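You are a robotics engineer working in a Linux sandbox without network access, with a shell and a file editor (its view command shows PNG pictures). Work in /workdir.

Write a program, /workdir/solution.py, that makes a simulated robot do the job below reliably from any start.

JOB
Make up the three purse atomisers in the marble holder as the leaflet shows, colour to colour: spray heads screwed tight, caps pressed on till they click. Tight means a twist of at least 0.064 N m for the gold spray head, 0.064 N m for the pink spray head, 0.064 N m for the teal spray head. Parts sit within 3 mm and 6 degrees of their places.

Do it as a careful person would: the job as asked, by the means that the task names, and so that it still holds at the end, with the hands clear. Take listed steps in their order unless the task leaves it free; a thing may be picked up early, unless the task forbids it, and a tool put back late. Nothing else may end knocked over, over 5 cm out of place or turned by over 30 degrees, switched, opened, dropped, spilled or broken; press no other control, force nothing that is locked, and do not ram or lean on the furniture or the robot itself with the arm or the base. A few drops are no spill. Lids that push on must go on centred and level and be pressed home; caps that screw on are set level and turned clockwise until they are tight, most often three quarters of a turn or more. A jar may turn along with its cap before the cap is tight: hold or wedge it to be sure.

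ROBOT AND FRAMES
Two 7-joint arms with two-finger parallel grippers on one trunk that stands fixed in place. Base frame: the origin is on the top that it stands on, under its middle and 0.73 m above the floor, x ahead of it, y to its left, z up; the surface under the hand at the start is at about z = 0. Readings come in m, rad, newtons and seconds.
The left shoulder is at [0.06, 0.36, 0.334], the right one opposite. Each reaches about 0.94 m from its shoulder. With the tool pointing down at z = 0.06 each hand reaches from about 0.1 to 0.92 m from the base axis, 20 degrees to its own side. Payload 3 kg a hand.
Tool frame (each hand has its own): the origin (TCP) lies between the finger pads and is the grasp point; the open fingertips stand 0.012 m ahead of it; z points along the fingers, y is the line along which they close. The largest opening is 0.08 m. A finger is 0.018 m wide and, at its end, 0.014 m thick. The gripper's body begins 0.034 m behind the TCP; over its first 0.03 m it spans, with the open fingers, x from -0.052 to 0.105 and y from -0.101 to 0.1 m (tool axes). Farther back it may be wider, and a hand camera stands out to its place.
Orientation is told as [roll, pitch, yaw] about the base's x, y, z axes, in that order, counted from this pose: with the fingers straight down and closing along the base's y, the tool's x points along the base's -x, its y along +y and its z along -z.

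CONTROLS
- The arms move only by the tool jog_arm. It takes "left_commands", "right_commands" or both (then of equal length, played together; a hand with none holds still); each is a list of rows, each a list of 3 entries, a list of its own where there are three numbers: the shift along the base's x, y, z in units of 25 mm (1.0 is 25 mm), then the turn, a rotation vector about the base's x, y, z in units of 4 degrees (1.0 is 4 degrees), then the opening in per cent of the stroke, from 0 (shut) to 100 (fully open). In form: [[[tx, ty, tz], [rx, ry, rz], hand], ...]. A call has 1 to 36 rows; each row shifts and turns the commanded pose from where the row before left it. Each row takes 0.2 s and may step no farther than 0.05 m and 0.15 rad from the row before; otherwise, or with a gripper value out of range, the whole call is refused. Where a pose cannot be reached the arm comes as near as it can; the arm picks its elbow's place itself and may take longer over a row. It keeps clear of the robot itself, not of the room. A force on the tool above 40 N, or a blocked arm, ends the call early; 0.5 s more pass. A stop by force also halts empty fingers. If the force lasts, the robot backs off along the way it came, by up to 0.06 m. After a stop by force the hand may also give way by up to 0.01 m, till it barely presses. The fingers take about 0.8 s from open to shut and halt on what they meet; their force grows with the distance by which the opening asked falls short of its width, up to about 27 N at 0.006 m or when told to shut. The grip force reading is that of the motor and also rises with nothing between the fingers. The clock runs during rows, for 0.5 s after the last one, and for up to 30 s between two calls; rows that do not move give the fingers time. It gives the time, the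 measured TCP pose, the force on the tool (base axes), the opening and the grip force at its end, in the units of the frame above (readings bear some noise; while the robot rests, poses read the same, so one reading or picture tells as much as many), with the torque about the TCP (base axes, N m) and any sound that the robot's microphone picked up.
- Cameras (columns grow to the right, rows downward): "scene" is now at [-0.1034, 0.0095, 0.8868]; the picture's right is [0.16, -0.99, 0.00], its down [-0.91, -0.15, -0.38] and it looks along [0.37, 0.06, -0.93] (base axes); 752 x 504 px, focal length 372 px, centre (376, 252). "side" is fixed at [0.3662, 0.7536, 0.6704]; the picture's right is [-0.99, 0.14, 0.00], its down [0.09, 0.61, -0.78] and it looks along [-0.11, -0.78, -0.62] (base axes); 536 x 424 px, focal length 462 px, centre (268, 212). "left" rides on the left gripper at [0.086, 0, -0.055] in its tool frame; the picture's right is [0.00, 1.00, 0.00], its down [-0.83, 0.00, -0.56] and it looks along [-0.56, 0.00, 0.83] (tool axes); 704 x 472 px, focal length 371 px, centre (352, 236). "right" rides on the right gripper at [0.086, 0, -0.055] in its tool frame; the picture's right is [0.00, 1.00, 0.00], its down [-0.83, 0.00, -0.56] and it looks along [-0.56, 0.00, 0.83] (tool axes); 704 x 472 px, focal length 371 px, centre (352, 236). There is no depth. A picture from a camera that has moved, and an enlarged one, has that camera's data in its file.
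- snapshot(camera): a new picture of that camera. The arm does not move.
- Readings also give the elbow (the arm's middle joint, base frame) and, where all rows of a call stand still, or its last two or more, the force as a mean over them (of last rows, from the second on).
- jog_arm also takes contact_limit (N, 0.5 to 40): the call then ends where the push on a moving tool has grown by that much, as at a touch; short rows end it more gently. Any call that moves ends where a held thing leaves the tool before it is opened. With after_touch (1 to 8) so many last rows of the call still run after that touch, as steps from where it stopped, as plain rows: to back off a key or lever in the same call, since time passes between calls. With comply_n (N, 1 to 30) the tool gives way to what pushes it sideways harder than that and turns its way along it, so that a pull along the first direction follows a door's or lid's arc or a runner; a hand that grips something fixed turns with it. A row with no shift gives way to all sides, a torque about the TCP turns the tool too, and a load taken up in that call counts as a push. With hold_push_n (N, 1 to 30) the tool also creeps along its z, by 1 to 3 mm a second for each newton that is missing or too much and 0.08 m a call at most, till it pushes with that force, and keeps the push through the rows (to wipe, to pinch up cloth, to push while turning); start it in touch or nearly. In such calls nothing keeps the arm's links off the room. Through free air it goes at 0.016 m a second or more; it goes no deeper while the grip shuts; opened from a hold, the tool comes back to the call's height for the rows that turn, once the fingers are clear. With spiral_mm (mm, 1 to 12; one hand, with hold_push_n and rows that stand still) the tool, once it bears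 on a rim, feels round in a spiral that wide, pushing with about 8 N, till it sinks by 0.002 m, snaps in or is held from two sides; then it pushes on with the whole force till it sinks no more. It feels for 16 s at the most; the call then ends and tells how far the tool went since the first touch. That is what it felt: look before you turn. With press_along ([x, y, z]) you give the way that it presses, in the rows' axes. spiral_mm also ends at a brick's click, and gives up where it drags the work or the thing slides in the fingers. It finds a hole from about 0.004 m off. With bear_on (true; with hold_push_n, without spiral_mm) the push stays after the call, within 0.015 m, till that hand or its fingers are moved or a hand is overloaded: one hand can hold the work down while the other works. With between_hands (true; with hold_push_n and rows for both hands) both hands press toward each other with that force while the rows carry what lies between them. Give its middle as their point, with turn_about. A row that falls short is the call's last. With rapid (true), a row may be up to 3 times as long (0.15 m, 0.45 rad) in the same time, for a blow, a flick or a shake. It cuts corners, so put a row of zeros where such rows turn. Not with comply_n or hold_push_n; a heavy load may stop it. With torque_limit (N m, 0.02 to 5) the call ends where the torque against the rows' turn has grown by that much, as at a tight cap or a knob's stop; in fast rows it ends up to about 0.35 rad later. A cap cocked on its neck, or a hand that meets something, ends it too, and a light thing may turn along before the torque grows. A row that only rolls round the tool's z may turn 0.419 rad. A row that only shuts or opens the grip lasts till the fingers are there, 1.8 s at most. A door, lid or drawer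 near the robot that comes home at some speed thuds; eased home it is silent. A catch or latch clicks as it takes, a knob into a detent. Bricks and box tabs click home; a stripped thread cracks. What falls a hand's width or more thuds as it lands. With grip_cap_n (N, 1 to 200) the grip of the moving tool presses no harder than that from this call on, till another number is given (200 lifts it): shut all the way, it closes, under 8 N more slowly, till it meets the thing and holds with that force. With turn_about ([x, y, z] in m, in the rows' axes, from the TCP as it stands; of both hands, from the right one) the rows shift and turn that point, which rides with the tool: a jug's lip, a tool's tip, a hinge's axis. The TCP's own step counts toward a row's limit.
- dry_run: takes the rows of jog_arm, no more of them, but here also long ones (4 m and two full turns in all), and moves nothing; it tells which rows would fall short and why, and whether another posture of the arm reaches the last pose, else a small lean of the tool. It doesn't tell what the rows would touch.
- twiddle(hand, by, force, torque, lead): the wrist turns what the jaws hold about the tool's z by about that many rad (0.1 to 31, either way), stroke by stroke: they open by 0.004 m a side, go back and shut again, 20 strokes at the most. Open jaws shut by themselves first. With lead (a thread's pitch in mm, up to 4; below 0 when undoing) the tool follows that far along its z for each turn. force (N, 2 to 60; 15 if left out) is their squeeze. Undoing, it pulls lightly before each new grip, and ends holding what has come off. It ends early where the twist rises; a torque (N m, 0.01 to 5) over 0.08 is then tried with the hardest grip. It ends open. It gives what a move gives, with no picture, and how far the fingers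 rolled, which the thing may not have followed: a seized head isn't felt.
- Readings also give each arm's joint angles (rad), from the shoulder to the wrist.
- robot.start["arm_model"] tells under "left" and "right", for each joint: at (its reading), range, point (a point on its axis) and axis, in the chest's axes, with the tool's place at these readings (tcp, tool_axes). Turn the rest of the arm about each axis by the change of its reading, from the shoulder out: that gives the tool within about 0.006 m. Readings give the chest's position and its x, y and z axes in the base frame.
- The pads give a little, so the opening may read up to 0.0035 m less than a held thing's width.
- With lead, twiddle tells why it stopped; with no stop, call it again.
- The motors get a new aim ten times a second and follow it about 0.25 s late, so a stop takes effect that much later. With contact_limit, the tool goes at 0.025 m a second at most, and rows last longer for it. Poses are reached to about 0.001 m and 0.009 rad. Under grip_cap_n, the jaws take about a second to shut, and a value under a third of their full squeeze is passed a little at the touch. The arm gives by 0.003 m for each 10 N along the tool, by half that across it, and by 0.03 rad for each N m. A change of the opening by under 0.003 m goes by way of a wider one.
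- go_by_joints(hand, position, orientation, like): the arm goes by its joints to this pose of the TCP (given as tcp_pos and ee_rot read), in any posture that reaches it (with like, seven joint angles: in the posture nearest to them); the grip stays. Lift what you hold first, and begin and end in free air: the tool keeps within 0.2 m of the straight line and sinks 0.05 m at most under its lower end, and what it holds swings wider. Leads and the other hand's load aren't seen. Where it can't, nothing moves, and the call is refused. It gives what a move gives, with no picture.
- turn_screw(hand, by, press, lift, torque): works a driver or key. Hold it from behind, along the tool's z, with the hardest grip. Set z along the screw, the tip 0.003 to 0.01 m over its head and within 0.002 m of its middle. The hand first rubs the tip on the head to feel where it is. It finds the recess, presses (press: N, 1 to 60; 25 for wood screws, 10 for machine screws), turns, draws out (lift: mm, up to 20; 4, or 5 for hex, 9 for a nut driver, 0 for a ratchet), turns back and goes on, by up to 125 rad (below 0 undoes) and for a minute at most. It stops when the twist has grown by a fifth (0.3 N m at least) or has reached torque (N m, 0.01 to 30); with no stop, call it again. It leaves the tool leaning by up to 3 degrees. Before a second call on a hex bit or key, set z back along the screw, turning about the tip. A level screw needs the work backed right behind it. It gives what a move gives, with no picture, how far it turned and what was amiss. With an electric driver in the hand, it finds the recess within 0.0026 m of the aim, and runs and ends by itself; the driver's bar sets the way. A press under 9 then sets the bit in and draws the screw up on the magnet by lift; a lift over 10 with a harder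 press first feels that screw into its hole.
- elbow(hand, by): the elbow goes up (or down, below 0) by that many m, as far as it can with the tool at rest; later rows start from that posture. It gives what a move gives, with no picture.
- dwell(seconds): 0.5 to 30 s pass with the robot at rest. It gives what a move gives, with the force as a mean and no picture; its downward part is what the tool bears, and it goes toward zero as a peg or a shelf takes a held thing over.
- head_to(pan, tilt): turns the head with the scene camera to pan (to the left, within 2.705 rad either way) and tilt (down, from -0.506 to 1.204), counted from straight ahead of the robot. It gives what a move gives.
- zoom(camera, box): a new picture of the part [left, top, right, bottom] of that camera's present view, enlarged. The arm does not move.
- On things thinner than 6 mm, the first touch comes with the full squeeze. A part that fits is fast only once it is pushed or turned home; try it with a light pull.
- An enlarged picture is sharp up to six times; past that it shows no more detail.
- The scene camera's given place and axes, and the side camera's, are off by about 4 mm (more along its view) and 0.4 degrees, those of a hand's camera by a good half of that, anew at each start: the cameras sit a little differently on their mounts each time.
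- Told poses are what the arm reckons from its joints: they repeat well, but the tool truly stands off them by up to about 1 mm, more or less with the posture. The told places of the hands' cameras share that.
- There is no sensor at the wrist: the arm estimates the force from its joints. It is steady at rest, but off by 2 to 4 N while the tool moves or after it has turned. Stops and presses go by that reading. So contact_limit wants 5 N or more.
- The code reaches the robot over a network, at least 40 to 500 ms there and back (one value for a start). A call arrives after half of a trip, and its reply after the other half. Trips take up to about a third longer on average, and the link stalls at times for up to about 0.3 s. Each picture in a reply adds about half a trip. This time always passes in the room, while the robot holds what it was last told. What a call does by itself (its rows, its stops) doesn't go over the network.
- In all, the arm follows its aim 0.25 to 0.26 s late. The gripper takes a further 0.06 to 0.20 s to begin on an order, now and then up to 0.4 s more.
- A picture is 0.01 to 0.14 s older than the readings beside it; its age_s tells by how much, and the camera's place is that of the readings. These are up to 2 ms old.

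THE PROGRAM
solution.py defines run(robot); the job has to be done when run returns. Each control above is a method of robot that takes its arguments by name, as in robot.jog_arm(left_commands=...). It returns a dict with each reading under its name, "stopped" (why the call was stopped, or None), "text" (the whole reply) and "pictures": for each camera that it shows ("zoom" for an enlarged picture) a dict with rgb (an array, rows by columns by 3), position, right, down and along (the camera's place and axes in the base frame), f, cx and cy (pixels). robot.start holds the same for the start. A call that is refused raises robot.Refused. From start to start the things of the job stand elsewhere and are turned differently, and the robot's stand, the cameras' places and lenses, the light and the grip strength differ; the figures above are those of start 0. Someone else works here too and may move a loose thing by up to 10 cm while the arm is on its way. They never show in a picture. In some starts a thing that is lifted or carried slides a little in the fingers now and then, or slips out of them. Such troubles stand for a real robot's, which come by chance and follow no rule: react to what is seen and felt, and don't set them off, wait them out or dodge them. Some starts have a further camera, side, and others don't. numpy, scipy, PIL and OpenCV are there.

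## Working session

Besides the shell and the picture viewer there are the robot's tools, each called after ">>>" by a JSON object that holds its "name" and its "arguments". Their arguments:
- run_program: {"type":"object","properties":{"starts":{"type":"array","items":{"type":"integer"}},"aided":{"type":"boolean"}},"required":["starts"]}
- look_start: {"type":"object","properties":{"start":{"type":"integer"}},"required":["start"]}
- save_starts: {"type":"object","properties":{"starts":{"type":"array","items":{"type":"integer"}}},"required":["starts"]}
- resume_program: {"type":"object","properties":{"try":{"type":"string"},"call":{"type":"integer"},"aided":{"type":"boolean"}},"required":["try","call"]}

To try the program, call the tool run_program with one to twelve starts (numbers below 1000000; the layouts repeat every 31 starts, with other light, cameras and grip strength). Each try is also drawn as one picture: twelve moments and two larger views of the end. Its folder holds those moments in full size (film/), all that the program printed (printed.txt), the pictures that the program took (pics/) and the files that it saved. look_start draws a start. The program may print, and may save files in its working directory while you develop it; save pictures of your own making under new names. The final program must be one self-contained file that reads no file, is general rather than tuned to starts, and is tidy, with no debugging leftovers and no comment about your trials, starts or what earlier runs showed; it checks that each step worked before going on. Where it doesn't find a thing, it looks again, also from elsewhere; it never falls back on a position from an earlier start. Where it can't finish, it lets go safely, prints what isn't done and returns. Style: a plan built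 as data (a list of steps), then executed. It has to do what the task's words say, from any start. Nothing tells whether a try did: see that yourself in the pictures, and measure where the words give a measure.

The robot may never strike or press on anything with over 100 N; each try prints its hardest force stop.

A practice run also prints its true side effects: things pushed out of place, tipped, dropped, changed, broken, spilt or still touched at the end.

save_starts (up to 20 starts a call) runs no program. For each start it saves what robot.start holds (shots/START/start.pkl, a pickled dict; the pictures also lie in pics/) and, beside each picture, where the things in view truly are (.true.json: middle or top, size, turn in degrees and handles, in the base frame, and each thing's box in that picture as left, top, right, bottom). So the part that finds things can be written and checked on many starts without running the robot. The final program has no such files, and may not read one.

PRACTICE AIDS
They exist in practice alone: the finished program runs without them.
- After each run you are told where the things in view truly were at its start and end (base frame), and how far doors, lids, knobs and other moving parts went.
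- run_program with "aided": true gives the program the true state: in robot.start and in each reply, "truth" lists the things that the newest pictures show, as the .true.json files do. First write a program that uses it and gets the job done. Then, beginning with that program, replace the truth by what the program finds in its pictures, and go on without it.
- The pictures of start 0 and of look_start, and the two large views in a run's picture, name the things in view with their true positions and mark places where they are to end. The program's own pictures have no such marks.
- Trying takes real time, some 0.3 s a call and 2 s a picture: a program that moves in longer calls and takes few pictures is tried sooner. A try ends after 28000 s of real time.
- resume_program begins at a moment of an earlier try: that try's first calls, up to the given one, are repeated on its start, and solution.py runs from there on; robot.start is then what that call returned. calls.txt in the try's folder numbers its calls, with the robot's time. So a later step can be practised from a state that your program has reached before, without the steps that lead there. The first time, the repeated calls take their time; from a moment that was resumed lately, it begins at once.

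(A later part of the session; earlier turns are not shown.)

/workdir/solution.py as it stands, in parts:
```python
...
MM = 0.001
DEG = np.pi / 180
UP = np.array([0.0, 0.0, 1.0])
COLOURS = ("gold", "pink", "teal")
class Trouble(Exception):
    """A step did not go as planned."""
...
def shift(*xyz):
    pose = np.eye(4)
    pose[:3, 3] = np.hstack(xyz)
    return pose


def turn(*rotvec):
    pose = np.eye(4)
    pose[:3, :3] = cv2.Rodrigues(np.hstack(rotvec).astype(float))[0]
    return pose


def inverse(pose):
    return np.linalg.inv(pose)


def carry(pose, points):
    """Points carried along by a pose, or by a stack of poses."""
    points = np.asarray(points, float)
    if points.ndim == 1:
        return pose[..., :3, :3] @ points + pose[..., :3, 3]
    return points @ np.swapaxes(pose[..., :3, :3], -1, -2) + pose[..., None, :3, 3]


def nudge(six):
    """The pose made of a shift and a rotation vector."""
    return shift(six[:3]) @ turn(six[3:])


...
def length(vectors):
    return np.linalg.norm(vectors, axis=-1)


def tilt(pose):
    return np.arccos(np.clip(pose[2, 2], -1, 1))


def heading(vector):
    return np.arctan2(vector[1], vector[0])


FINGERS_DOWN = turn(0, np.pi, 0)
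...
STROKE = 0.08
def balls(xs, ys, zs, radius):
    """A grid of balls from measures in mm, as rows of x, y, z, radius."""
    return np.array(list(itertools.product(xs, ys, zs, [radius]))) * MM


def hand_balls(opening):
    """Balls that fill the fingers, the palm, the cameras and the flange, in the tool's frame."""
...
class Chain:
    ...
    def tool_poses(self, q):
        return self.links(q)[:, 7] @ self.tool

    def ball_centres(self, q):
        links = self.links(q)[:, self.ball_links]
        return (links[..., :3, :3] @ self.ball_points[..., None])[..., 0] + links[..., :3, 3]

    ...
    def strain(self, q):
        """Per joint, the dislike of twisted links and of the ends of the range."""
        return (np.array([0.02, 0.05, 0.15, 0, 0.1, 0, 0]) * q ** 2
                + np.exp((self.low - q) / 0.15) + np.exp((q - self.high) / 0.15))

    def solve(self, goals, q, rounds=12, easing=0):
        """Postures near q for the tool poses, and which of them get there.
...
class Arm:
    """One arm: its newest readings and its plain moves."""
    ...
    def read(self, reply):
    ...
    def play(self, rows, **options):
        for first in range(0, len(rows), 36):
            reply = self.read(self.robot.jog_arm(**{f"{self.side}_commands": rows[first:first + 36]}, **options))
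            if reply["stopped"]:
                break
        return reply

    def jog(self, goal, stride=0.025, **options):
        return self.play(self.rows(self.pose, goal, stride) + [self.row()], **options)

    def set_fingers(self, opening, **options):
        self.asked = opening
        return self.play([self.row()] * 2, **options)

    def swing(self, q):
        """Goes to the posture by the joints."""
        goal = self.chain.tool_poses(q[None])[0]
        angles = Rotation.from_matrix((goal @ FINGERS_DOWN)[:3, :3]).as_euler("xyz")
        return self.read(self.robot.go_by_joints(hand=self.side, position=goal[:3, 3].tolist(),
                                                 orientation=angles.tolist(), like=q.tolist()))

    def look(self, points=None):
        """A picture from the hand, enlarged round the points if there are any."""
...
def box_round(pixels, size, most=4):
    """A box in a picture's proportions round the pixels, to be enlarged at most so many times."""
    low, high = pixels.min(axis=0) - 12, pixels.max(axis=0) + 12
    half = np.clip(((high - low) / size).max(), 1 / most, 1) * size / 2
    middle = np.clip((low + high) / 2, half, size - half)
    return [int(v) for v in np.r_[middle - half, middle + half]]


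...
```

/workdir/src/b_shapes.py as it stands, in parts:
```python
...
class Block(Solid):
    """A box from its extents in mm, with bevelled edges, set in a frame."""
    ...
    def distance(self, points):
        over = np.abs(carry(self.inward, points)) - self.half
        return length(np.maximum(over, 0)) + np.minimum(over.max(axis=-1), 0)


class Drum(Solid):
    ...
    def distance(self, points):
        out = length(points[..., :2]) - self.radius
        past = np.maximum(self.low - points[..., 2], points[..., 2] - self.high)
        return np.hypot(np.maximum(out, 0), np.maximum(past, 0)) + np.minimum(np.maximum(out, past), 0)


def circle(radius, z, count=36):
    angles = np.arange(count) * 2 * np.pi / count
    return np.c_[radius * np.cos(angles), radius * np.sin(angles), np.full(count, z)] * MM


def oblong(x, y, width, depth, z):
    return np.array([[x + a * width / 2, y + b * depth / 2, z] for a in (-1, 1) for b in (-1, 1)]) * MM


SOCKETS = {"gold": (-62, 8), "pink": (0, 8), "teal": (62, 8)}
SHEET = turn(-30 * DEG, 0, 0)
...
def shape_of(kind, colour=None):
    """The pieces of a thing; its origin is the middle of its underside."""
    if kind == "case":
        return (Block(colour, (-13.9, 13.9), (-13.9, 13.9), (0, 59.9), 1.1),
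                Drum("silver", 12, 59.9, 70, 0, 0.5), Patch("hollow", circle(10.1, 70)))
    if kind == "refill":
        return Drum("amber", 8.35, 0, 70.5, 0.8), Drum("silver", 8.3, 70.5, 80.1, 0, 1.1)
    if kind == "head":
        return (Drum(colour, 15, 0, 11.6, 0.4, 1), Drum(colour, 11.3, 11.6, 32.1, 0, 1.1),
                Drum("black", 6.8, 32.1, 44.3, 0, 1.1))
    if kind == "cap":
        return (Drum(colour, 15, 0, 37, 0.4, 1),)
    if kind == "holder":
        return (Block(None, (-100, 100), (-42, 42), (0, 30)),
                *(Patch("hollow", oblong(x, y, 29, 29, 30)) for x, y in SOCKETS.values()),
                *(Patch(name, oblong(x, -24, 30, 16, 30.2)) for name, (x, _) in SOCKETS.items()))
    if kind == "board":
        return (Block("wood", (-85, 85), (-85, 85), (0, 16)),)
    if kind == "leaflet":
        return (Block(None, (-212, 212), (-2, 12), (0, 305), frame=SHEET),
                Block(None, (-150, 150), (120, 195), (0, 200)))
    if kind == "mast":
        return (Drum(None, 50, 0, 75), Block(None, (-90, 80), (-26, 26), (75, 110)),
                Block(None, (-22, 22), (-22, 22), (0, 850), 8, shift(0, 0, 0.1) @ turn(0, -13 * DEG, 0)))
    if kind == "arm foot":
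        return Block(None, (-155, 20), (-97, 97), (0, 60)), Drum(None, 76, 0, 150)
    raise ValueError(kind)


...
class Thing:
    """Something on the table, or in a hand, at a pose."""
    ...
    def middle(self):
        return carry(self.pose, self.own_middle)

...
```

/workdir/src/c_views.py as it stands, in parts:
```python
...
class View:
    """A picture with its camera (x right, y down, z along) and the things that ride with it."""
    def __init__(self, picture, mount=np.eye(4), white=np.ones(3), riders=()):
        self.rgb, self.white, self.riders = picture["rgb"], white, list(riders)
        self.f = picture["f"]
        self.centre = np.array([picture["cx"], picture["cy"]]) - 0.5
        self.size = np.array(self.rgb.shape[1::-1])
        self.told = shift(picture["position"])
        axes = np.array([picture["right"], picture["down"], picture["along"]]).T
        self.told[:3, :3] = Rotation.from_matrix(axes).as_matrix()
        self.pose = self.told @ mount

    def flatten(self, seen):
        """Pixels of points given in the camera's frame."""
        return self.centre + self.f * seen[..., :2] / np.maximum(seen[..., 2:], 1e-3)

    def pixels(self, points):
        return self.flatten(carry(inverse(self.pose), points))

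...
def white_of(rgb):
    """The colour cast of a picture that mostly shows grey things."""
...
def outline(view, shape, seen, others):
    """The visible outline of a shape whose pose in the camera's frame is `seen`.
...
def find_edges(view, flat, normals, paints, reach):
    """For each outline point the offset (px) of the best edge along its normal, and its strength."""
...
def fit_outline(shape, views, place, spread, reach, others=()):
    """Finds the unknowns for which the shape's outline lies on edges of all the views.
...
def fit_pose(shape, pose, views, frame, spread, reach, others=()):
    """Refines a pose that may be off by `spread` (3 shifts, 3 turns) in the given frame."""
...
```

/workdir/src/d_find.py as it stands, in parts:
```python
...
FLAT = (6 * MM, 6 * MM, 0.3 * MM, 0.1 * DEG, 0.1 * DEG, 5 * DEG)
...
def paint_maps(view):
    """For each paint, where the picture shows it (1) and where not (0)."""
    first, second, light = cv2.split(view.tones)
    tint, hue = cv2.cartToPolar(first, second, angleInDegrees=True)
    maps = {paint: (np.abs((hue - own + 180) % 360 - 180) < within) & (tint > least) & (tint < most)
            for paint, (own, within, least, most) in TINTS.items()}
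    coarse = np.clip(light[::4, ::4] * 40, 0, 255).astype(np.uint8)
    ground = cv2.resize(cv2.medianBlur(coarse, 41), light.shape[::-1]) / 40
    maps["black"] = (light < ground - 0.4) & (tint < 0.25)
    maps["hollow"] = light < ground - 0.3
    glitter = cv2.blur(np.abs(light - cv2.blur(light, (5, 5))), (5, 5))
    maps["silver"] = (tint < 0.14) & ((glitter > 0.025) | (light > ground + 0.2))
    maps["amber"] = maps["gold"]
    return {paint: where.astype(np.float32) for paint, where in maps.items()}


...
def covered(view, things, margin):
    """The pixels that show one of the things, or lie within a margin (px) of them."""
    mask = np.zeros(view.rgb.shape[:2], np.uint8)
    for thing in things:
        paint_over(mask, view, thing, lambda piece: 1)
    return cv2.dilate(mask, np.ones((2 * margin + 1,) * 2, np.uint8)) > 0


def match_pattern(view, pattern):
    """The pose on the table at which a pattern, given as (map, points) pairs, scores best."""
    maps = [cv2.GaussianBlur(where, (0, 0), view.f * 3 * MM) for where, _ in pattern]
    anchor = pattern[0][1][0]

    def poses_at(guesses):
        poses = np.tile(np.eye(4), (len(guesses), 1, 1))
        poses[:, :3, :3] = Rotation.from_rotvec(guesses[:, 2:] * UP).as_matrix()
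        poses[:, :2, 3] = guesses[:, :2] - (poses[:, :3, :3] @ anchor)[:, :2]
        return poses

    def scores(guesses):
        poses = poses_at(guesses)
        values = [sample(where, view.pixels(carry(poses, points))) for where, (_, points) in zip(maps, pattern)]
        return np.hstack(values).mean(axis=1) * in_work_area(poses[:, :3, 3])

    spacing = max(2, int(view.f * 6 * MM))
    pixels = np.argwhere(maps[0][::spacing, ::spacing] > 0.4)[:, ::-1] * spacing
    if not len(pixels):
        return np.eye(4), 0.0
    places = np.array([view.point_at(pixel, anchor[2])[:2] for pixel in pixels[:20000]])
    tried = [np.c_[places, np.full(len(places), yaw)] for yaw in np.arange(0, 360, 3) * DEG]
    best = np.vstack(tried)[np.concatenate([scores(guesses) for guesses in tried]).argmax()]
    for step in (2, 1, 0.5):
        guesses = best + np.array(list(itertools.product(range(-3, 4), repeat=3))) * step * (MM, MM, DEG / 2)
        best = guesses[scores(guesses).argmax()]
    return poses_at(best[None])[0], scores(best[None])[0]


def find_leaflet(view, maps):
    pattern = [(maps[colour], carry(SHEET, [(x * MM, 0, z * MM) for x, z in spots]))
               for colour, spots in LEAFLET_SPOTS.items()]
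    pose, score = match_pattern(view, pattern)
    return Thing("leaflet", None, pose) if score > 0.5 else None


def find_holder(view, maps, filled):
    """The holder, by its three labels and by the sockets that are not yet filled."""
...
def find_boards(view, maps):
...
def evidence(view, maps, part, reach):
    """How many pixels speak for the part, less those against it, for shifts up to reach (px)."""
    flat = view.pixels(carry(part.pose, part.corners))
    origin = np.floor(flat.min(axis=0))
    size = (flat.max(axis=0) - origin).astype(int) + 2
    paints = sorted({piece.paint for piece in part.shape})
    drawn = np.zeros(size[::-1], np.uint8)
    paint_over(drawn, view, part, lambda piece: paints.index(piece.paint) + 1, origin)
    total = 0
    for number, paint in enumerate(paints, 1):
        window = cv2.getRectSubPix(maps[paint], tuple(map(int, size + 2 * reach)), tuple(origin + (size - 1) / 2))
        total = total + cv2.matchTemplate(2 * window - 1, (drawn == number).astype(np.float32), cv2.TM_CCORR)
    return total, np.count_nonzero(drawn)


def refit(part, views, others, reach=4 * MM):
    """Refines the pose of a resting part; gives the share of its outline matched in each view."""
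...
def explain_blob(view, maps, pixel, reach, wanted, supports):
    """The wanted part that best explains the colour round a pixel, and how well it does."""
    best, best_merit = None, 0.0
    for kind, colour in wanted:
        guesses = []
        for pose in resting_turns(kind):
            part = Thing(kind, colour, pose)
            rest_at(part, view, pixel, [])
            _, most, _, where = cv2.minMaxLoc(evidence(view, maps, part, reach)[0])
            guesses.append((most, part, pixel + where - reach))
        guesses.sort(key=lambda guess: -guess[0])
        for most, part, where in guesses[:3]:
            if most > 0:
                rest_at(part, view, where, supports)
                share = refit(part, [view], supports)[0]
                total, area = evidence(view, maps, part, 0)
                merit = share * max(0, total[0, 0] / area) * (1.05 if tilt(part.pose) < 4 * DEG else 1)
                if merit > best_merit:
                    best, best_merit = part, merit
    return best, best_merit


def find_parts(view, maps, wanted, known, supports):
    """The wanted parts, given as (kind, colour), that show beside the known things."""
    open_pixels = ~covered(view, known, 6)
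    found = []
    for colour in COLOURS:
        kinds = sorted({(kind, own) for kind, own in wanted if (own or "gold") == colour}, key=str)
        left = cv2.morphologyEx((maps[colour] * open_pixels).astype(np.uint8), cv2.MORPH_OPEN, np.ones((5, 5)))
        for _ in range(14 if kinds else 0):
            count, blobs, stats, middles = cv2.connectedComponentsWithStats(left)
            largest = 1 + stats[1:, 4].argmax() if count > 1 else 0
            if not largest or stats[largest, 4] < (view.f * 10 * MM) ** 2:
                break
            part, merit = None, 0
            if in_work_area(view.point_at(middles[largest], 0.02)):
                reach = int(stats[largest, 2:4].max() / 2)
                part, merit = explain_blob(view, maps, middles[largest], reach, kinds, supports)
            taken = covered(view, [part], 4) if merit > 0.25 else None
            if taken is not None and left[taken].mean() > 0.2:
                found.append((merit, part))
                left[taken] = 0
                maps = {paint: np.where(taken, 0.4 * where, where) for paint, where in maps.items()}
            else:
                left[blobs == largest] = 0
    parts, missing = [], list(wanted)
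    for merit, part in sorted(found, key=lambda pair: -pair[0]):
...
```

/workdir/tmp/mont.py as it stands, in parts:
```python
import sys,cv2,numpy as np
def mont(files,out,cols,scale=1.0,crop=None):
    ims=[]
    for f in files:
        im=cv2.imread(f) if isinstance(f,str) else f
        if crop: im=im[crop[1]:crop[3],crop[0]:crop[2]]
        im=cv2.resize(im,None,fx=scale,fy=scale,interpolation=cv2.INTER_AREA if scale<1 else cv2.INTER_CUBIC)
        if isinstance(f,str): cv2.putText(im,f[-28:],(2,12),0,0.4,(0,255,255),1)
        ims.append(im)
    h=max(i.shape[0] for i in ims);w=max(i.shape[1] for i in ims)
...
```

```bash
cd /workdir; cat > tmp/ed.py <<'E'
def rep(f,*pairs):
    f='/workdir/src/'+f;s=open(f).read()
    for a,b in zip(pairs[::2],pairs[1::2]):
        assert s.count(a)==1,(s.count(a),a)
        s=s.replace(a,b)
    open(f,'w').write(s)
def between(f,a,b,new):
    f='/workdir/src/'+f;s=open(f).read();assert s.count(a)==1,a
    i=s.index(a);j=s.index(b,i+len(a)) if b else len(s)
    open(f,'w').write(s[:i]+new+s[j:])
E
cd tmp; python3 - <<'E'
from ed import *
rep('b_shapes.py','(-212, 212), (-2, 12)','(-213, 213), (-4, 12)')
rep('c_views.py','''        self.pose = self.told @ mount
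''','''        self.pose = self.told @ mount
        self.scale = self.f / self.pose[2, 3]       # pixels to the metre on the table, roughly
''')
rep('d_find.py','view.f * 3 * MM','view.scale * 2.7 * MM','view.f * 6 * MM','view.scale * 5.5 * MM','view.f * 10 * MM','view.scale * 9 * MM',
'''(tint < 0.14) & ((glitter > 0.025) | (light > ground + 0.2))''','''(tint < 0.17) * np.where((glitter > 0.025) | (light > ground + 0.2), 1, 0.45)''',
'''    paints = sorted({piece.paint for piece in part.shape})
''','''    numbers = {piece.paint: number for number, piece in enumerate(part.solids, 1)}
''','paints.index(piece.paint) + 1','numbers.get(piece.paint, 0)','for number, paint in enumerate(paints, 1):','for paint, number in numbers.items():',
'share * max(0, total[0, 0] / area)','share * (1 + total[0, 0] / area) / 2','merit > 0.25','merit > 0.35')
E
cd ..; cat > src/f_cell.py <<'E'
# ---------------------------------------------------------------- the table, and moves that keep clear of it

PARKED = np.array([0.1, -0.6, -0.65, 2.3, -0.35, 1.5, 0.0])
PARKED_HIGH = np.array([0.5, -0.9, -0.9, 2.0, -0.6, 1.9, 0.0])
TRAVEL_HEIGHT = 0.17


@dataclass
class Station:
    """A tool pose that an arm reaches straight down from the posture `above`."""
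    arm: Arm
    tool: np.ndarray
    above: np.ndarray
    cost: float


def load_balls(part, grasp):
    """Balls that fill a part, in the frame of the tool that holds it."""
    radius, height = length(part.corners[:, :2]).max(), part.corners[:, 2].max()
    along = np.linspace(0.7 * radius, height - 0.7 * radius, 6)
    return np.c_[carry(grasp, along[:, None] * UP), np.full(len(along), radius)]


def raised(poses, rise):
    poses = np.array(poses)
    poses[..., 2, 3] += rise
    return poses


class Cell:
    """The two arms and what is known of the things on the table."""

    def __init__(self, robot):
        self.robot = robot
        self.arms = [Arm(robot, "left"), Arm(robot, "right")]
        self.fixtures = [Thing("mast", None, np.eye(4))]
        self.fixtures += [Thing("arm foot", None, shift(arm.chain.points[0, :2], 0)) for arm in self.arms]
        self.holder = self.leaflet = None
        self.boards, self.loose = [], []
        self.stacks = {colour: [] for colour in COLOURS}       # the parts fitted so far
        self.random = np.random.default_rng(0)

    def fitted(self):
        return [part for stack in self.stacks.values() for part in stack]

    def things(self, *but):
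        everything = [*self.fixtures, self.holder, self.leaflet, *self.boards, *self.loose, *self.fitted()]
        return [thing for thing in everything if thing and thing not in but]

    def room(self, centres, radii, but=()):
        """For each set of balls, its least distance to the table, the wall and the things."""
        wall = max(0.70, self.leaflet.pose[0, 3] + 0.2) if self.leaflet else 0.75
        least = np.minimum(centres[..., 2] - radii + 2 * MM, wall - centres[..., 0] - radii)
        for thing in self.things(*but):
            near = length(centres - thing.middle) < thing.radius + radii + 0.03
            if near.any():
                gaps = thing.distance(centres[near]) - np.broadcast_to(radii, near.shape)[near]
                least[near] = np.minimum(least[near], gaps)
        return np.minimum(least.min(axis=-1), 0.03)

    def hand_room(self, tools, hand, but=()):
        return self.room(carry(tools, hand[:, :3]), hand[:, 3], but)

    def arm_room(self, arm, q):
        """For each posture, the least distance of the links to the things and to the robot itself."""
        def whole(arm, q):
            hand = np.vstack([balls((0,), (-70, 0, 70), (-70,), 40), balls((89,), (0,), (-66,), 22),
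                              balls((0,), (0,), (-10,), 40), balls((0,), (-50, 50), (-135,), 46)])
            centres = np.concatenate([arm.chain.ball_centres(q), carry(arm.chain.tool_poses(q), hand[:, :3])], axis=1)
            return centres, np.r_[arm.chain.ball_radii, hand[:, 3]], np.r_[arm.chain.ball_links, [7] * len(hand)]

        def gap(first, first_radii, second, second_radii):
            apart = length(first[:, :, None] - second[:, None]) - first_radii[:, None] - second_radii
            return apart.min(axis=(1, 2))

        other = self.other(arm)
        centres, radii, links = whole(arm, q)
        outer, inner, moving = links >= 6, links <= 2, (links >= 2) & (links <= 6)
        return np.min([self.room(centres[:, moving], radii[moving]),
                       gap(centres[:, outer], radii[outer], centres[:, inner], radii[inner]),
                       gap(centres, radii, *whole(other, other.q[None])[:2])], axis=0)

    def other(self, arm):
        return self.arms[1 - self.arms.index(arm)]

    def postures(self, arm, tools):
        """Postures that reach the tool poses, with the number of the pose that each one reaches."""
        seeds = np.array([[0, bend, twist, 2.3, 0, 1.0, roll] for roll in (-2.4, 0.8)
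                          for bend, twist in ((0, 0), (-0.9, 1.4), (-0.9, -1.4), (0.9, 1.4), (0.9, -1.4))])
        which = np.repeat(np.arange(len(tools)), len(seeds))
        q = np.tile(seeds, (len(tools), 1))
        way = tools[which, :3, 3] - arm.chain.points[0]
        q[:, 0] = heading(way.T) * arm.chain.axes[0, 2] - q[:, 2]
        q, reached = arm.chain.solve(tools[which], q, rounds=6, easing=34)
        return q[reached], which[reached]

    def stations(self, arms, tools, costs, hand, but=(), height=TRAVEL_HEIGHT):
        """The tool poses that can be reached straight down from the height, the best first."""
        tools = np.array(tools)
        rises = np.maximum(height - tools[:, 2, 3], 0)
        room = self.hand_room(tools, hand, but)
        for share in np.linspace(0, 1, 11)[1:]:
            clear = room > 3 * MM
            room[clear] = np.minimum(room[clear], self.hand_room(raised(tools, share * rises)[clear], hand, but))
        costs = np.asarray(costs) + 8 * MM / np.maximum(room, MM)
        chosen = [k for k in np.argsort(costs) if room[k] > 3 * MM][:60]
        found = []
        for arm in arms if chosen else ():
            q, which = self.postures(arm, tools[chosen])
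            which = np.array(chosen)[which]
            worst = np.zeros(len(q))
            for share in np.linspace(0, 1, 5):
                if len(q):
                    q, reached = arm.chain.solve(raised(tools, share * rises)[which], q, rounds=5)
                    gap = self.arm_room(arm, q)
                    worst = np.maximum(worst, arm.chain.strain(q).sum(axis=1) + 8 * MM / np.maximum(gap, MM))
                    q, which, worst = (column[reached & (gap > 3 * MM)] for column in (q, which, worst))
            for k in np.unique(which):
                best = np.flatnonzero(which == k)[worst[which == k].argmin()]
                found.append(Station(arm, tools[k], q[best], costs[k] + worst[best]))
        return sorted(found, key=lambda station: station.cost)

    def way_is_clear(self, arm, start, end):
        """Whether the straight way in the joints keeps as clear of everything as its ends allow."""
        q = np.linspace(start, end, int(np.abs(end - start).max() / 0.04) + 3)
        hand = hand_balls(max(arm.opening, arm.asked))
        if arm.held:
            hand = np.vstack([hand, load_balls(arm.held, arm.grasp)])
        room = np.minimum(self.hand_room(arm.chain.tool_poses(q), hand), self.arm_room(arm, q))
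        return room.min() > min(12 * MM, room[0] - MM, max(room[-1] - MM, 2 * MM))

    def routes(self, arm, goal):
        """Clear lists of postures that lead to the goal, the simplest first."""
        def lifted(q, rise):
            return arm.chain.solve(raised(arm.chain.tool_poses(q[None]), rise), q[None])[0][0]

        def candidates():
            halfway = (arm.q + goal) / 2
            yield []
            for rise in (0.03, 0.08, 0.16):
                yield [lifted(halfway, rise)]
            for rise in (0.06, 0.15):
                yield [lifted(arm.q, rise), lifted(goal, rise)]
            yield [PARKED]
            for spread in np.linspace(0.2, 0.9, 80):
                detour = np.clip(self.random.normal(halfway, spread), arm.chain.low + 0.15, arm.chain.high - 0.15)
                yield [detour]
                yield [lifted(arm.q, 0.08), detour, lifted(goal, 0.08)]

        for stops in candidates():
            if all(self.way_is_clear(arm, a, b) for a, b in zip([arm.q, *stops], [*stops, goal])):
                yield [*stops, goal]

    def travel(self, arm, goal):
        """Takes the arm to the posture through free air."""
        for route in itertools.islice(self.routes(arm, goal), 3):
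            try:
                for stop in route:
                    legs = int(np.abs(stop - arm.q)[:6].max() / 1.3) + 1
                    for q in np.linspace(arm.q, stop, legs + 1)[1:]:
                        stopped = arm.swing(q)["stopped"]
                        if np.abs(q - arm.q).max() > 0.05: print("posture off", q.round(2), arm.q)  #DBG
                        if stopped:
                            raise Trouble(f"the {arm.side} arm was stopped on its way: {stopped}")
                return True
            except self.robot.Refused:
                print("refused", arm.side, q.round(2), arm.q, sys.exc_info()[1])  #DBG
                continue
        return False

    def park(self, arm, posture=PARKED):
        if np.abs(arm.q - posture)[:6].max() > 0.1 and not self.travel(arm, posture):
            raise Trouble(f"the {arm.side} arm finds no way to its resting place")

    def go_above(self, stations):
        """Goes above the first station from which the arm can really come down."""
        for station in stations[:8]:
            arm = station.arm
            if self.travel(arm, station.above):
                rows = arm.rows(arm.pose, station.tool)
                verdict = self.robot.dry_run(**{f"{arm.side}_commands": rows})["text"]
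                if "would fall short" not in verdict:
                    return station
                print(verdict)  #DBG
        raise Trouble("no arm reaches the place")


E
cat > src/g_survey.py <<'E'
# ---------------------------------------------------------------- looking over the table

KINDS = ("case", "refill", "head", "cap")


def part_key(kind, colour):
    return kind, None if kind == "refill" else colour


class Survey:
    """Keeps the cell's model of the table up to date, and calibrates the cameras."""

    def __init__(self, cell):
        self.cell, self.robot = cell, cell.robot
        self.lens = View(self.robot.start["pictures"]["scene"])
        self.mount = np.eye(4)
        self.view = None

    def overview(self, times):
        """The table from the head's camera, put together from pictures enlarged so many times."""
        size = self.lens.size
        tile = size // times
        flat = self.lens.pixels([[x, y, 0] for x in (0.05, 0.62) for y in (-0.48, 0.48)])
        counts = np.minimum(np.ceil(np.ptp(flat, axis=0) / tile).astype(int), times)
        corner = np.clip((flat.min(axis=0) + flat.max(axis=0) - counts * tile) / 2, 0, size - counts * tile)
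        rows = []
        for row in range(counts[1]):
            boxes = [np.r_[low, low + tile] for low in corner.astype(int) + [tile * (k, row) for k in range(counts[0])]]
            rows.append([self.robot.zoom(camera="scene", box=box.tolist())["pictures"]["zoom"] for box in boxes])
        rgb = np.vstack([np.hstack([picture["rgb"] for picture in row]) for row in rows])
        return View(dict(rows[0][0], rgb=rgb), self.mount, white_of(rgb))

    def find_furnishings(self, times):
        """Finds the leaflet and the holder in a new overview; gives the overview's paint maps."""
        cell = self.cell
        for arm in cell.arms:
            cell.park(arm)
        self.view = view = self.overview(times)
        maps = paint_maps(view)
        leaflet = find_leaflet(view, maps)
        if not leaflet:
            raise Trouble("the leaflet is not to be seen")
        beside = ~covered(view, [leaflet], 0)
        holder = find_holder(view, {paint: where * beside for paint, where in maps.items()},
                             [colour for colour in COLOURS if cell.stacks[colour]])
        if not holder:
            raise Trouble("the holder is not to be seen")
        cell.leaflet, cell.holder = leaflet, holder
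        return maps

    def calibrate_hand(self, arm):
        """Finds the hand camera's mount and the holder's pose from views with the wrist rolled."""
        cell, holder = self.cell, self.cell.holder
        rolls = (arm.chain.low[6] + arm.chain.high[6]) / 2 + np.array([2.0, 0, -2.0])
        hand = hand_balls(STROKE)
        swept = np.vstack([np.c_[carry(turn(0, 0, angle), hand[:, :3]), hand[:, 3]] for angle in np.arange(0, 6.2, 0.4)])
        offsets = np.array(list(itertools.product((0, -0.04, 0.04), (0, -0.04, 0.04), (0, 0.04, 0.08))))
        tools = [shift(holder.middle + offset + 0.125 * UP) @ FINGERS_DOWN for offset in offsets]
        stations = cell.stations([arm], tools, 10 * length(offsets), swept, height=0)
        views = []
        for roll in rolls:
            if not stations or not cell.travel(arm, np.r_[stations[0].above[:6], roll]):
                raise Trouble(f"the {arm.side} hand cannot look at the holder")
            views.append(arm.look(carry(holder.pose, oblong(0, -4, 180, 80, 30))))
        arm.white = white_of(np.vstack([view.rgb for view in views]))
        for view in views:
            view.white = arm.white
        x, shares = fit_outline(
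            holder.shape, views,
            lambda x: [inverse(view.told @ nudge(x[6:])) @ holder.pose @ nudge(x[:6]) for view in views],
            (*FLAT, *[3 * MM] * 3, *[0.3 * DEG] * 3), 16 * MM)
        print("calib", arm.side, six(nudge(x[:6])), six(nudge(x[6:])), np.round(shares, 2))  #DBG
        if min(shares) < 0.5:
            raise Trouble("the holder is not where it was seen")
        holder.pose, arm.mount = holder.pose @ nudge(x[:6]), nudge(x[6:])
        compare(holder)  #DBG
        cell.park(arm)

    def calibrate(self):
        self.find_furnishings(2)
        for arm in self.cell.arms:
            self.calibrate_hand(arm)
        holder = self.cell.holder
        flat = self.lens.pixels(carry(holder.pose, holder.corners))
        picture = self.robot.zoom(camera="scene", box=box_round(flat, self.lens.size, 6))["pictures"]["zoom"]
        view = View(picture, white=self.view.white)
        x, shares = fit_outline(holder.shape, [view], lambda x: [inverse(view.told @ nudge(x)) @ holder.pose],
                                (4 * MM, 4 * MM, 8 * MM, *[0.4 * DEG] * 3), 18 * MM)
        print("calib scene", six(nudge(x)), shares)  #DBG
        if shares[0] < 0.5:
            raise Trouble("the holder is not where it was seen")
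        self.mount = nudge(x)

    def missing(self):
        cell = self.cell
        wanted = [part_key(kind, colour) for kind in KINDS for colour in COLOURS]
        for part in cell.loose + cell.fitted() + [arm.held for arm in cell.arms if arm.held]:
            wanted.remove((part.kind, part.colour))
        return wanted

    def add_parts(self, view, maps):
        cell = self.cell
        labels = Thing("labels", None, cell.holder.pose,
                       [Block(None, (x - 14, x + 14), (-31, -17), (29, 30)) for x, _ in SOCKETS.values()])
        drawings = Thing("drawings", None, cell.leaflet.pose, [Block(None, (-205, 205), (0, 1), (25, 290), frame=SHEET)])
        cell.loose += find_parts(view, maps, self.missing(), [labels, drawings, *cell.fitted(), *cell.loose],
                                 [cell.holder, *cell.boards])

    def renew(self):
        """Finds everything anew."""
        cell = self.cell
        maps = self.find_furnishings(4)
        holder = cell.holder
        holder.pose, _ = fit_pose(holder.shape, holder.pose, [self.view], shift(holder.middle), FLAT, 4 * MM)
        cell.boards, cell.loose = find_boards(self.view, maps), []
        self.add_parts(self.view, maps)
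        for t in [holder, *cell.loose]: compare(t)  #DBG


E
cat > tmp/dbg.py <<'E'

import sys, pickle, time
np.set_printoptions(precision=2, suppress=True, linewidth=200)
STATE = {"truth": [], "n": 0, "calls": 0, "t": 0}
def six(T): return np.r_[T[:3, 3] * 1000, Rotation.from_matrix(T[:3, :3]).as_rotvec() / DEG]
def compare(t, tag=""):
    c = [x for x in STATE["truth"] if t.kind in x["name"].split() and (t.colour or "") in x["name"]]
    mid = carry(t.pose, [0, 0, 0.042]) if t.kind == "refill" else t.middle
    s = f"  {tag} {t.colour} {t.kind} at {(mid * 1000).round(1)} tilt {tilt(t.pose) / DEG:.1f}"
    if c:
        x = min(c, key=lambda x: length(t.middle - x["centre"]))
        s += f" | err {((mid - x['centre']) * 1000).round(1)} true tilt {x['tilt']}"
        if t.kind in ("case", "holder"): s += f" dyaw {(heading(t.pose[:, 0]) / DEG - x['yaw'] + 45) % 90 - 45:.1f}"
        else: s += f" yaw {x['yaw']}"
        s += "".join(f" {k}={v}" for k, v in x.items() if k not in ("name", "centre", "size", "yaw", "tilt", "foot_top_z", "box"))
    print(s)
def show(v, things, tag, others=()):
    im = np.clip(v.rgb[..., ::-1] * 1.2, 0, 255).astype(np.uint8).copy()
    for t in things:
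        seen = inverse(v.pose) @ t.pose
        P, n, pa = outline(v, t.shape, seen, [o for o in [*others, *things] if o is not t])
        if not len(P): continue
        fl = v.flatten(carry(seen, P)); o, s = find_edges(v, fl, n, pa, 3)
        for a, c, d in zip(fl, o, s):
            cv2.circle(im, tuple(np.round(a * 16).astype(int)), 12, (0, 255, 0) if d > 0.035 and abs(c) < 1.5 else (0, 0, 255), -1, cv2.LINE_AA, 4)
    STATE["n"] += 1
    name = f"v{STATE['calls']:03d}_{STATE['n']:03d}_{tag}"
    cv2.imwrite(name + ".jpg", im)
    pickle.dump(dict(png=cv2.imencode(".png", v.rgb)[1], f=v.f, centre=v.centre, pose=v.pose, told=v.told, white=v.white,
                     riders=[(r.pose, r.corners[:, 1].max() * 2 - 0.056) for r in v.riders], truth=STATE["truth"],
                     things=[(t.kind, t.colour, t.pose) for t in things], others=[(t.kind, t.colour, t.pose) for t in others]), open(name + ".pkl", "wb"))
class Spy:
    def __init__(s, robot):
        s.robot = robot; s.start = robot.start; s.Refused = robot.Refused; STATE["truth"] = robot.start.get("truth") or []
    def __getattr__(s, name):
        def call(**k):
            STATE["calls"] += 1
            r = getattr(s.robot, name)(**k)
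            if r.get("truth"): STATE["truth"] = r["truth"]
            if "time_s" in r:
                STATE["t"] = r["time_s"]
                side = k.get("hand") or ("left" if "left_commands" in k else "right")
                extra = [l for l in r["text"].split("\n") if not l.startswith(("left_", "right_", "chest", "head", "time_s", "left joints allow", "right joints allow"))]
                opts = {a: b for a, b in k.items() if a not in ("left_commands", "right_commands", "position", "orientation", "like", "hand")}
                if extra or opts or r["stopped"]:
                    print(f"    #{STATE['calls']} t{r['time_s']} {name} {side[0]} {opts} p{np.array(r[side + '_tcp_pos']) * 1000} F{r[side + '_ft_force']} M{r[side + '_moment']} o{r[side + '_opening'] * 1000:.1f} g{r[side + '_finger_force']}", extra or r["stopped"] or "")
            return r
        return call
_run = run
def run(robot):
    t = time.time(); out = sys.stdout; sys.stdout = open("log.txt", "w", buffering=1)
    try:
        _run(Spy(robot))
    finally:
        print("real", round(time.time() - t), "cpu", round(time.process_time())); sys.stdout = out
        print("".join(l for l in open("log.txt") if l.startswith(("!", "real", "Not done", "All ")))[-900:])
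E
cat > tmp/build.sh <<'E'
#!/bin/bash
# build.sh [final | experiment file]
cd /workdir
if [ "$1" = final ]; then cat src/[a-z]_*.py | grep -v '#DBG' > solution.py
else cat src/[a-z]_*.py $1 tmp/dbg.py > solution.py; fi
python3 -m py_compile solution.py && wc -l solution.py
E
chmod +x tmp/build.sh; cat > tmp/x1.py <<'E'
H={'case':52,'refill':80,'head':26,'cap':29}
def run(robot):
    cell=Cell(robot);sv=Survey(cell)
    for a in cell.arms:
        a.jog(raised(a.pose,0.04));g=a.pose.copy();g[2,3]=0.42;g[0,3]=min(g[0,3],0.5);a.jog(g,0.04)
    sv.calibrate();sv.renew()
    col='teal'
    for kind in KINDS:
        print('==',kind,STATE['calls'])
        part=min([p for p in cell.loose if (p.kind,p.colour)==part_key(kind,col)],key=lambda p:p.middle[1])
        arm=cell.arms[kind in('head','cap')];cell.park(cell.other(arm))
        step=90 if kind=='case' else 15
        def level(p): return shift(p[:3,3])@turn(0,0,heading(p[:,0]))
        G=[shift(0,0,H[kind]*MM)@turn(0,0,r*DEG)@FINGERS_DOWN for r in range(0,360,step)]
        st=cell.go_above(cell.stations([arm],[level(part.pose)@g for g in G],0,hand_balls(0.045),[part]))
        g=inverse(level(part.pose))@st.tool
        arm.asked=0.045;arm.jog(raised(st.tool,0.12-st.tool[2,3]))
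        v=arm.look(carry(part.pose,part.corners));print(refit(part,[v,sv.view],cell.things(part),7*MM));compare(part);show(v,[part],'pick')
        tool=level(part.pose)@g;tool[:2,3]=carry(part.pose,[0,0,H[kind]*MM])[:2]
        arm.jog(raised(tool,0.035));arm.jog(tool,contact_limit=8);print('miss',six(inverse(tool)@arm.pose))
        arm.set_fingers(0,grip_cap_n=200 if kind!='refill' else 15)
        cell.loose.remove(part);arm.held=part;arm.grasp=inverse(arm.pose)@part.pose;print('grasp',six(arm.grasp@inverse(inverse(g))))
        arm.jog(raised(arm.pose,0.19-arm.pose[2,3]))
        def inhand(v,oth):
            T,sh=fit_pose(part.shape,part.pose,[v],arm.pose,(2*MM,1*MM,2*MM,1*DEG,3*DEG,1*DEG),3*MM,oth)
            arm.grasp=inverse(arm.pose)@T;part.pose=T;print('inhand',six(arm.grasp@g),sh);compare(part)
        v=arm.look(carry(part.pose,part.corners));inhand(v,[]);show(v,[part],'held')
        base=cell.holder if kind=='case' else cell.stacks[col][0] if kind!='cap' else cell.stacks[col][2]
        mouth={'case':shift(np.array([*SOCKETS[col],30])*MM),'refill':shift(0,0,0.07),'head':shift(0,0,0.09),'cap':shift(0,0,0.045)}[kind]
        st=cell.go_above(cell.stations([arm],[level(base.pose@mouth)@x for x in G],0,hand_balls(0.04),cell.stacks[col],0.19))
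        rel=inverse(level(base.pose@mouth))@st.tool@inverse(g)
        for up in (0.025,0.006):
            arm.jog(raised(level(base.pose@mouth)@rel@inverse(arm.grasp),up))
            v=arm.look(np.vstack([carry(part.pose,part.corners),carry(base.pose@mouth,oblong(0,0,50,50,-20))]))
            inhand(v,cell.things())
            base.pose,sh=fit_pose(base.shape,base.pose,[v],shift((base.pose@mouth)[:3,3]),(2*MM,2*MM,1*MM,.3*DEG,.3*DEG,2*DEG),3*MM,cell.things(base)+[part]);print(sh);compare(base)
            print('rel',six(inverse(base.pose@mouth@rel)@part.pose));show(v,[part,base],'place',cell.things())
        goal=level(base.pose@mouth)@rel@inverse(arm.grasp)
        arm.jog(raised(goal,0.002));print('miss',six(inverse(goal)@arm.pose),STATE['calls'])
        arm.jog(raised(goal,-0.07),0.005,contact_limit=7);print('depth',six(inverse(goal)@arm.pose));compare(part)
        v=arm.look(carry(part.pose,part.corners));inhand(v,cell.things());show(v,[part],'in',cell.things())
        if kind=='head':
            for k in range(2):
                arm.read(robot.twiddle(hand=arm.side,by=7,force=15,torque=0.1,lead=1.5));compare(part)
                v=arm.look(carry(part.pose,part.corners));compare(part);show(v,[part],'tw')
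        if kind=='cap':
            for f in (8,14,20,28):
                arm.play([arm.row()]*8,hold_push_n=f);compare(part)
        arm.held=None;arm.set_fingers(0.04);cell.stacks[col].append(part)
        arm.jog(raised(arm.pose,0.17-arm.pose[2,3]))
        v=arm.look(carry(part.pose,part.corners));print(refit(part,[v],cell.things(part)));compare(part);show(v,[part],'done',cell.things())
    cell.park(arm)
E
tmp/build.sh tmp/x1.py
```

```text
1204 solution.py
```

>>> {"name": "run_program", "arguments": {"starts": [2], "aided": true}}

```text
start 2: the program crashed; ended at 74 s after 50 calls; force stops 0; side effects: none; picture: runs/007_start2/film.png
truly, at the start (base frame, m): marble holder middle [0.363, -0.018, 0.015], turned -1.0 degrees; gold atomiser case middle [0.179, 0.305, 0.035], turned 81.0 degrees; perfume refill middle [0.243, 0.31, 0.046], turned -82.0 degrees; pink atomiser case middle [0.183, 0.194, 0.035], turned -128.0 degrees; perfume refill middle [0.25, 0.254, 0.046], turned -82.0 degrees; teal atomiser case middle [0.439, 0.217, 0.035], turned 113.0 degrees; perfume refill middle [0.258, 0.199, 0.046], turned -82.0 degrees; gold spray head middle [0.204, -0.122, 0.022], turned -4.0 degrees; gold atomiser cap middle [0.198, -0.056, 0.019], turned 173.0 degrees; pink spray head middle [0.303, -0.371, 0.022], turned 110.0 degrees; pink atomiser cap middle [0.445, -0.268, 0.019], turned 85.0 degrees; teal spray head middle [0.374, -0.117, 0.022], turned 115.0 degrees; teal atomiser cap middle [0.431, -0.138, 0.019], turned -150.0 degrees; purse spray leaflet middle [0.606, -0.015, 0.133], turned -92.0 degrees; cap board middle [0.31, -0.235, 0.006], turned -90.0 degrees; refill board middle [0.29, 0.26, 0.008], turned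 -82.0 degrees
truly, at the end (base frame, m): marble holder middle [0.363, -0.018, 0.015], turned -1.0 degrees; gold atomiser case middle [0.179, 0.305, 0.035], turned 81.0 degrees; perfume refill middle [0.243, 0.31, 0.046], turned -82.0 degrees; pink atomiser case middle [0.183, 0.194, 0.035], turned -128.0 degrees; perfume refill middle [0.25, 0.254, 0.046], turned -82.0 degrees; teal atomiser case middle [0.426, -0.012, 0.043], turned -1.0 degrees; perfume refill middle [0.258, 0.199, 0.046], turned -82.0 degrees; gold spray head middle [0.204, -0.122, 0.022], turned -4.0 degrees; gold atomiser cap middle [0.198, -0.056, 0.019], turned 173.0 degrees; pink spray head middle [0.303, -0.371, 0.022], turned 110.0 degrees; pink atomiser cap middle [0.445, -0.268, 0.019], turned 85.0 degrees; teal spray head middle [0.374, -0.117, 0.022], turned 115.0 degrees; teal atomiser cap middle [0.431, -0.138, 0.019], turned -150.0 degrees; purse spray leaflet middle [0.606, -0.015, 0.133], turned -92.0 degrees; cap board middle [0.31, -0.235, 0.006], turned -90.0 degrees; refill board middle [0.29, 0.26, 0.008], turned -82.0 degrees
real 116 cpu 10

Traceback (most recent call last):
  File "solution.py", line 1201, in run
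    _run(Spy(robot))
    ~~~~^^^^^^^^^^^^
  File "solution.py", line 1111, in run
    st=cell.go_above(cell.stations([arm],[level(part.pose)@g for g in G],0,hand_balls(0.045),[part]))
  File "solution.py", line 975, in go_above
    raise Trouble("no arm reaches the place")
<run_path>.Trouble: no arm reaches the place
```

```bash
cd /workdir; cut -c1-330 runs/007_start2/log.txt; python3 tmp/mont.py tmp/a.png 3 0.7 runs/007_start2/v*.jpg
```

```text
posture off [ 0.79  0.15  0.08  2.45 -0.02  0.54 -0.79] [ 0.72  0.15  0.15  2.44 -0.04  0.55 -0.77]
calib left [-8.11 -6.79 -0.04 -0.03 -0.01 -0.3 ] [ 0.87  3.42 -4.18 -0.08 -0.05 -0.05] [0.98 1.   1.  ]
   None holder at [363.9 -18.8  15. ] tilt 0.0 | err [ 0.9 -0.8 -0. ] true tilt 0 dyaw -0.3
posture off [ 0.76  0.09  0.08  2.54 -0.01  0.51 -0.79] [ 0.7   0.09  0.14  2.54 -0.02  0.51 -0.78]
posture off [ 0.76  0.09  0.08  2.54 -0.01  0.51 -2.79] [ 0.68  0.09  0.16  2.54 -0.03  0.51 -2.78]
calib right [-0.33  1.43 -0.04 -0.01  0.02 -0.34] [ 3.51 -0.42 -5.31  0.05  0.05 -0.01] [1. 1. 1.]
   None holder at [363.6 -17.3  14.9] tilt 0.0 | err [ 0.6  0.7 -0.1] true tilt 0 dyaw -0.6
calib scene [ 1.43  1.53 -5.14 -0.36  0.23  0.41] [1.0]
   None holder at [363.5 -17.3  15. ] tilt 0.0 | err [ 0.5  0.7 -0. ] true tilt 0 dyaw -0.6
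   pink cap at [ 444.3 -268.5   18.7] tilt 0.0 | err [-0.7 -0.5 -0.3] true tilt 0 yaw 85.0
   pink head at [ 301.8 -370.9   22.3] tilt 0.0 | err [-1.2  0.1  0.3] true tilt 0 yaw 110.0
   teal head at [ 374.  -116.8   21.6] tilt 0.0 | err [-0.   0.2 -0.4] true tilt 0 yaw 115.0
   teal cap at [ 431.7 -138.    17.1] tilt 0.0 | err [ 0.7  0.  -1.9] true tilt 0 yaw -150.0
   gold head at [ 203.6 -120.9   22.3] tilt 0.0 | err [-0.4  1.1  0.3] true tilt 0 yaw -4.0
   teal case at [441.6 218.6  31.9] tilt 0.0 | err [ 2.6  1.6 -3.1] true tilt 0 dyaw -0.3
   gold cap at [197.7 -55.3  19.3] tilt 0.1 | err [-0.3  0.7  0.3] true tilt 0 yaw 173.0
   pink case at [183.6 195.1  34.3] tilt 0.1 | err [ 0.6  1.1 -0.7] true tilt 0 dyaw 0.1
   None refill at [258.9 200.8  45.2] tilt 0.6 | err [ 0.9  1.8 -0.8] true tilt 0 yaw -82.0
   gold case at [180.8 307.5  33.4] tilt 0.0 | err [ 1.8  2.5 -1.6] true tilt 0 dyaw -0.3
   None refill at [251.6 256.7  45. ] tilt 0.5 | err [ 1.6  2.7 -1. ] true tilt 0 yaw -82.0
   None refill at [244.5 312.6  44.9] tilt 1.0 | err [ 1.5  2.6 -1.1] true tilt 0 yaw -82.0
== case 29
[0.8438287153652393, 0.4740740740740741]
   teal case at [439.6 216.5  34.7] tilt 0.1 | err [ 0.6 -0.5 -0.3] true tilt 0 dyaw -0.3
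    #35 t57.8 jog_arm l {'contact_limit': 8} p[438.8 216.2  51.6] F[0.5, -2.1, -0.5] M[0.45, 0.17, 0.13] o44.9 g0.1 
miss [ 0.87  0.09  0.06  0.   -0.    0.16]
    #36 t59.1 jog_arm l {'grip_cap_n': 200} p[438.9 216.2  51.7] F[0.9, -1.8, -0.5] M[0.44, 0.17, 0.07] o27.5 g30.8 
grasp [-0.78 -0.05  0.04 -0.03 -0.07 -0.05]
inhand [-0.77 -0.68 -0.28 -0.    0.02 -0.17] [0.8581314878892734]
   teal case at [439.7 216.2 173. ] tilt 0.2 | err [ 0.7 -0.8 -0. ] true tilt 0 dyaw -0.3
inhand [-1.57  0.42  0.15 -0.04  0.25 -0.16] [0.8603773584905661]
   teal case at [426.7 -11.6  89.6] tilt 0.5 | err [ 0.7 -1.6 -0.4] true tilt 0 dyaw -0.0
[1.0]
   None holder at [363.9 -18.9  14.8] tilt 0.0 | err [ 0.9 -0.9 -0.2] true tilt 0 dyaw -0.3
rel [-0.97  0.82 24.82  0.28  0.37 -0.75]
inhand [-1.56  0.41  0.09 -0.01  0.2  -0.45] [0.862453531598513]
   teal case at [426.2 -12.2  71.2] tilt 0.3 | err [ 0.2 -1.2 -0.8] true tilt 0 dyaw 0.7
[1.0]
   None holder at [363.7 -19.1  14.7] tilt 0.2 | err [ 0.7 -1.1 -0.3] true tilt 0 dyaw -0.2
rel [-0.04  0.29  6.37 -0.29 -0.07 -0.06]
miss [-0.58  0.15 -1.67  0.16 -0.2   0.06] 45
    #46 t70.6 jog_arm l {'contact_limit': 7} p[425.8 -11.6  59.9] F[-1.0, 0.7, 1.2] M[-0.03, -0.19, 0.12] o27.5 g31.6 ["stopped in row 7 (left hand): the force on the tool changed by as much as was asked; the commanded pose now lies on the row's line, as far along as the tool got"]
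depth [-0.69  0.36 22.03  0.16 -0.2   0.06]
   teal case at [426.1 -13.2  42.8] tilt 0.3 | err [ 0.1 -1.2 -0.2] true tilt 0 dyaw 0.7
inhand [-1.35  0.68  0.28  0.02  0.54 -0.25] [0.8408163265306122]
   teal case at [426.4 -12.9  42.6] tilt 0.2 | err [ 0.4 -0.9 -0.4] true tilt 0 dyaw 0.5
[0.8005540166204986]
   teal case at [426.2 -12.5  42.7] tilt 0.0 | err [ 0.2 -0.5 -0.3] true tilt 0 dyaw 0.0
== refill 50
real 116 cpu 10
```

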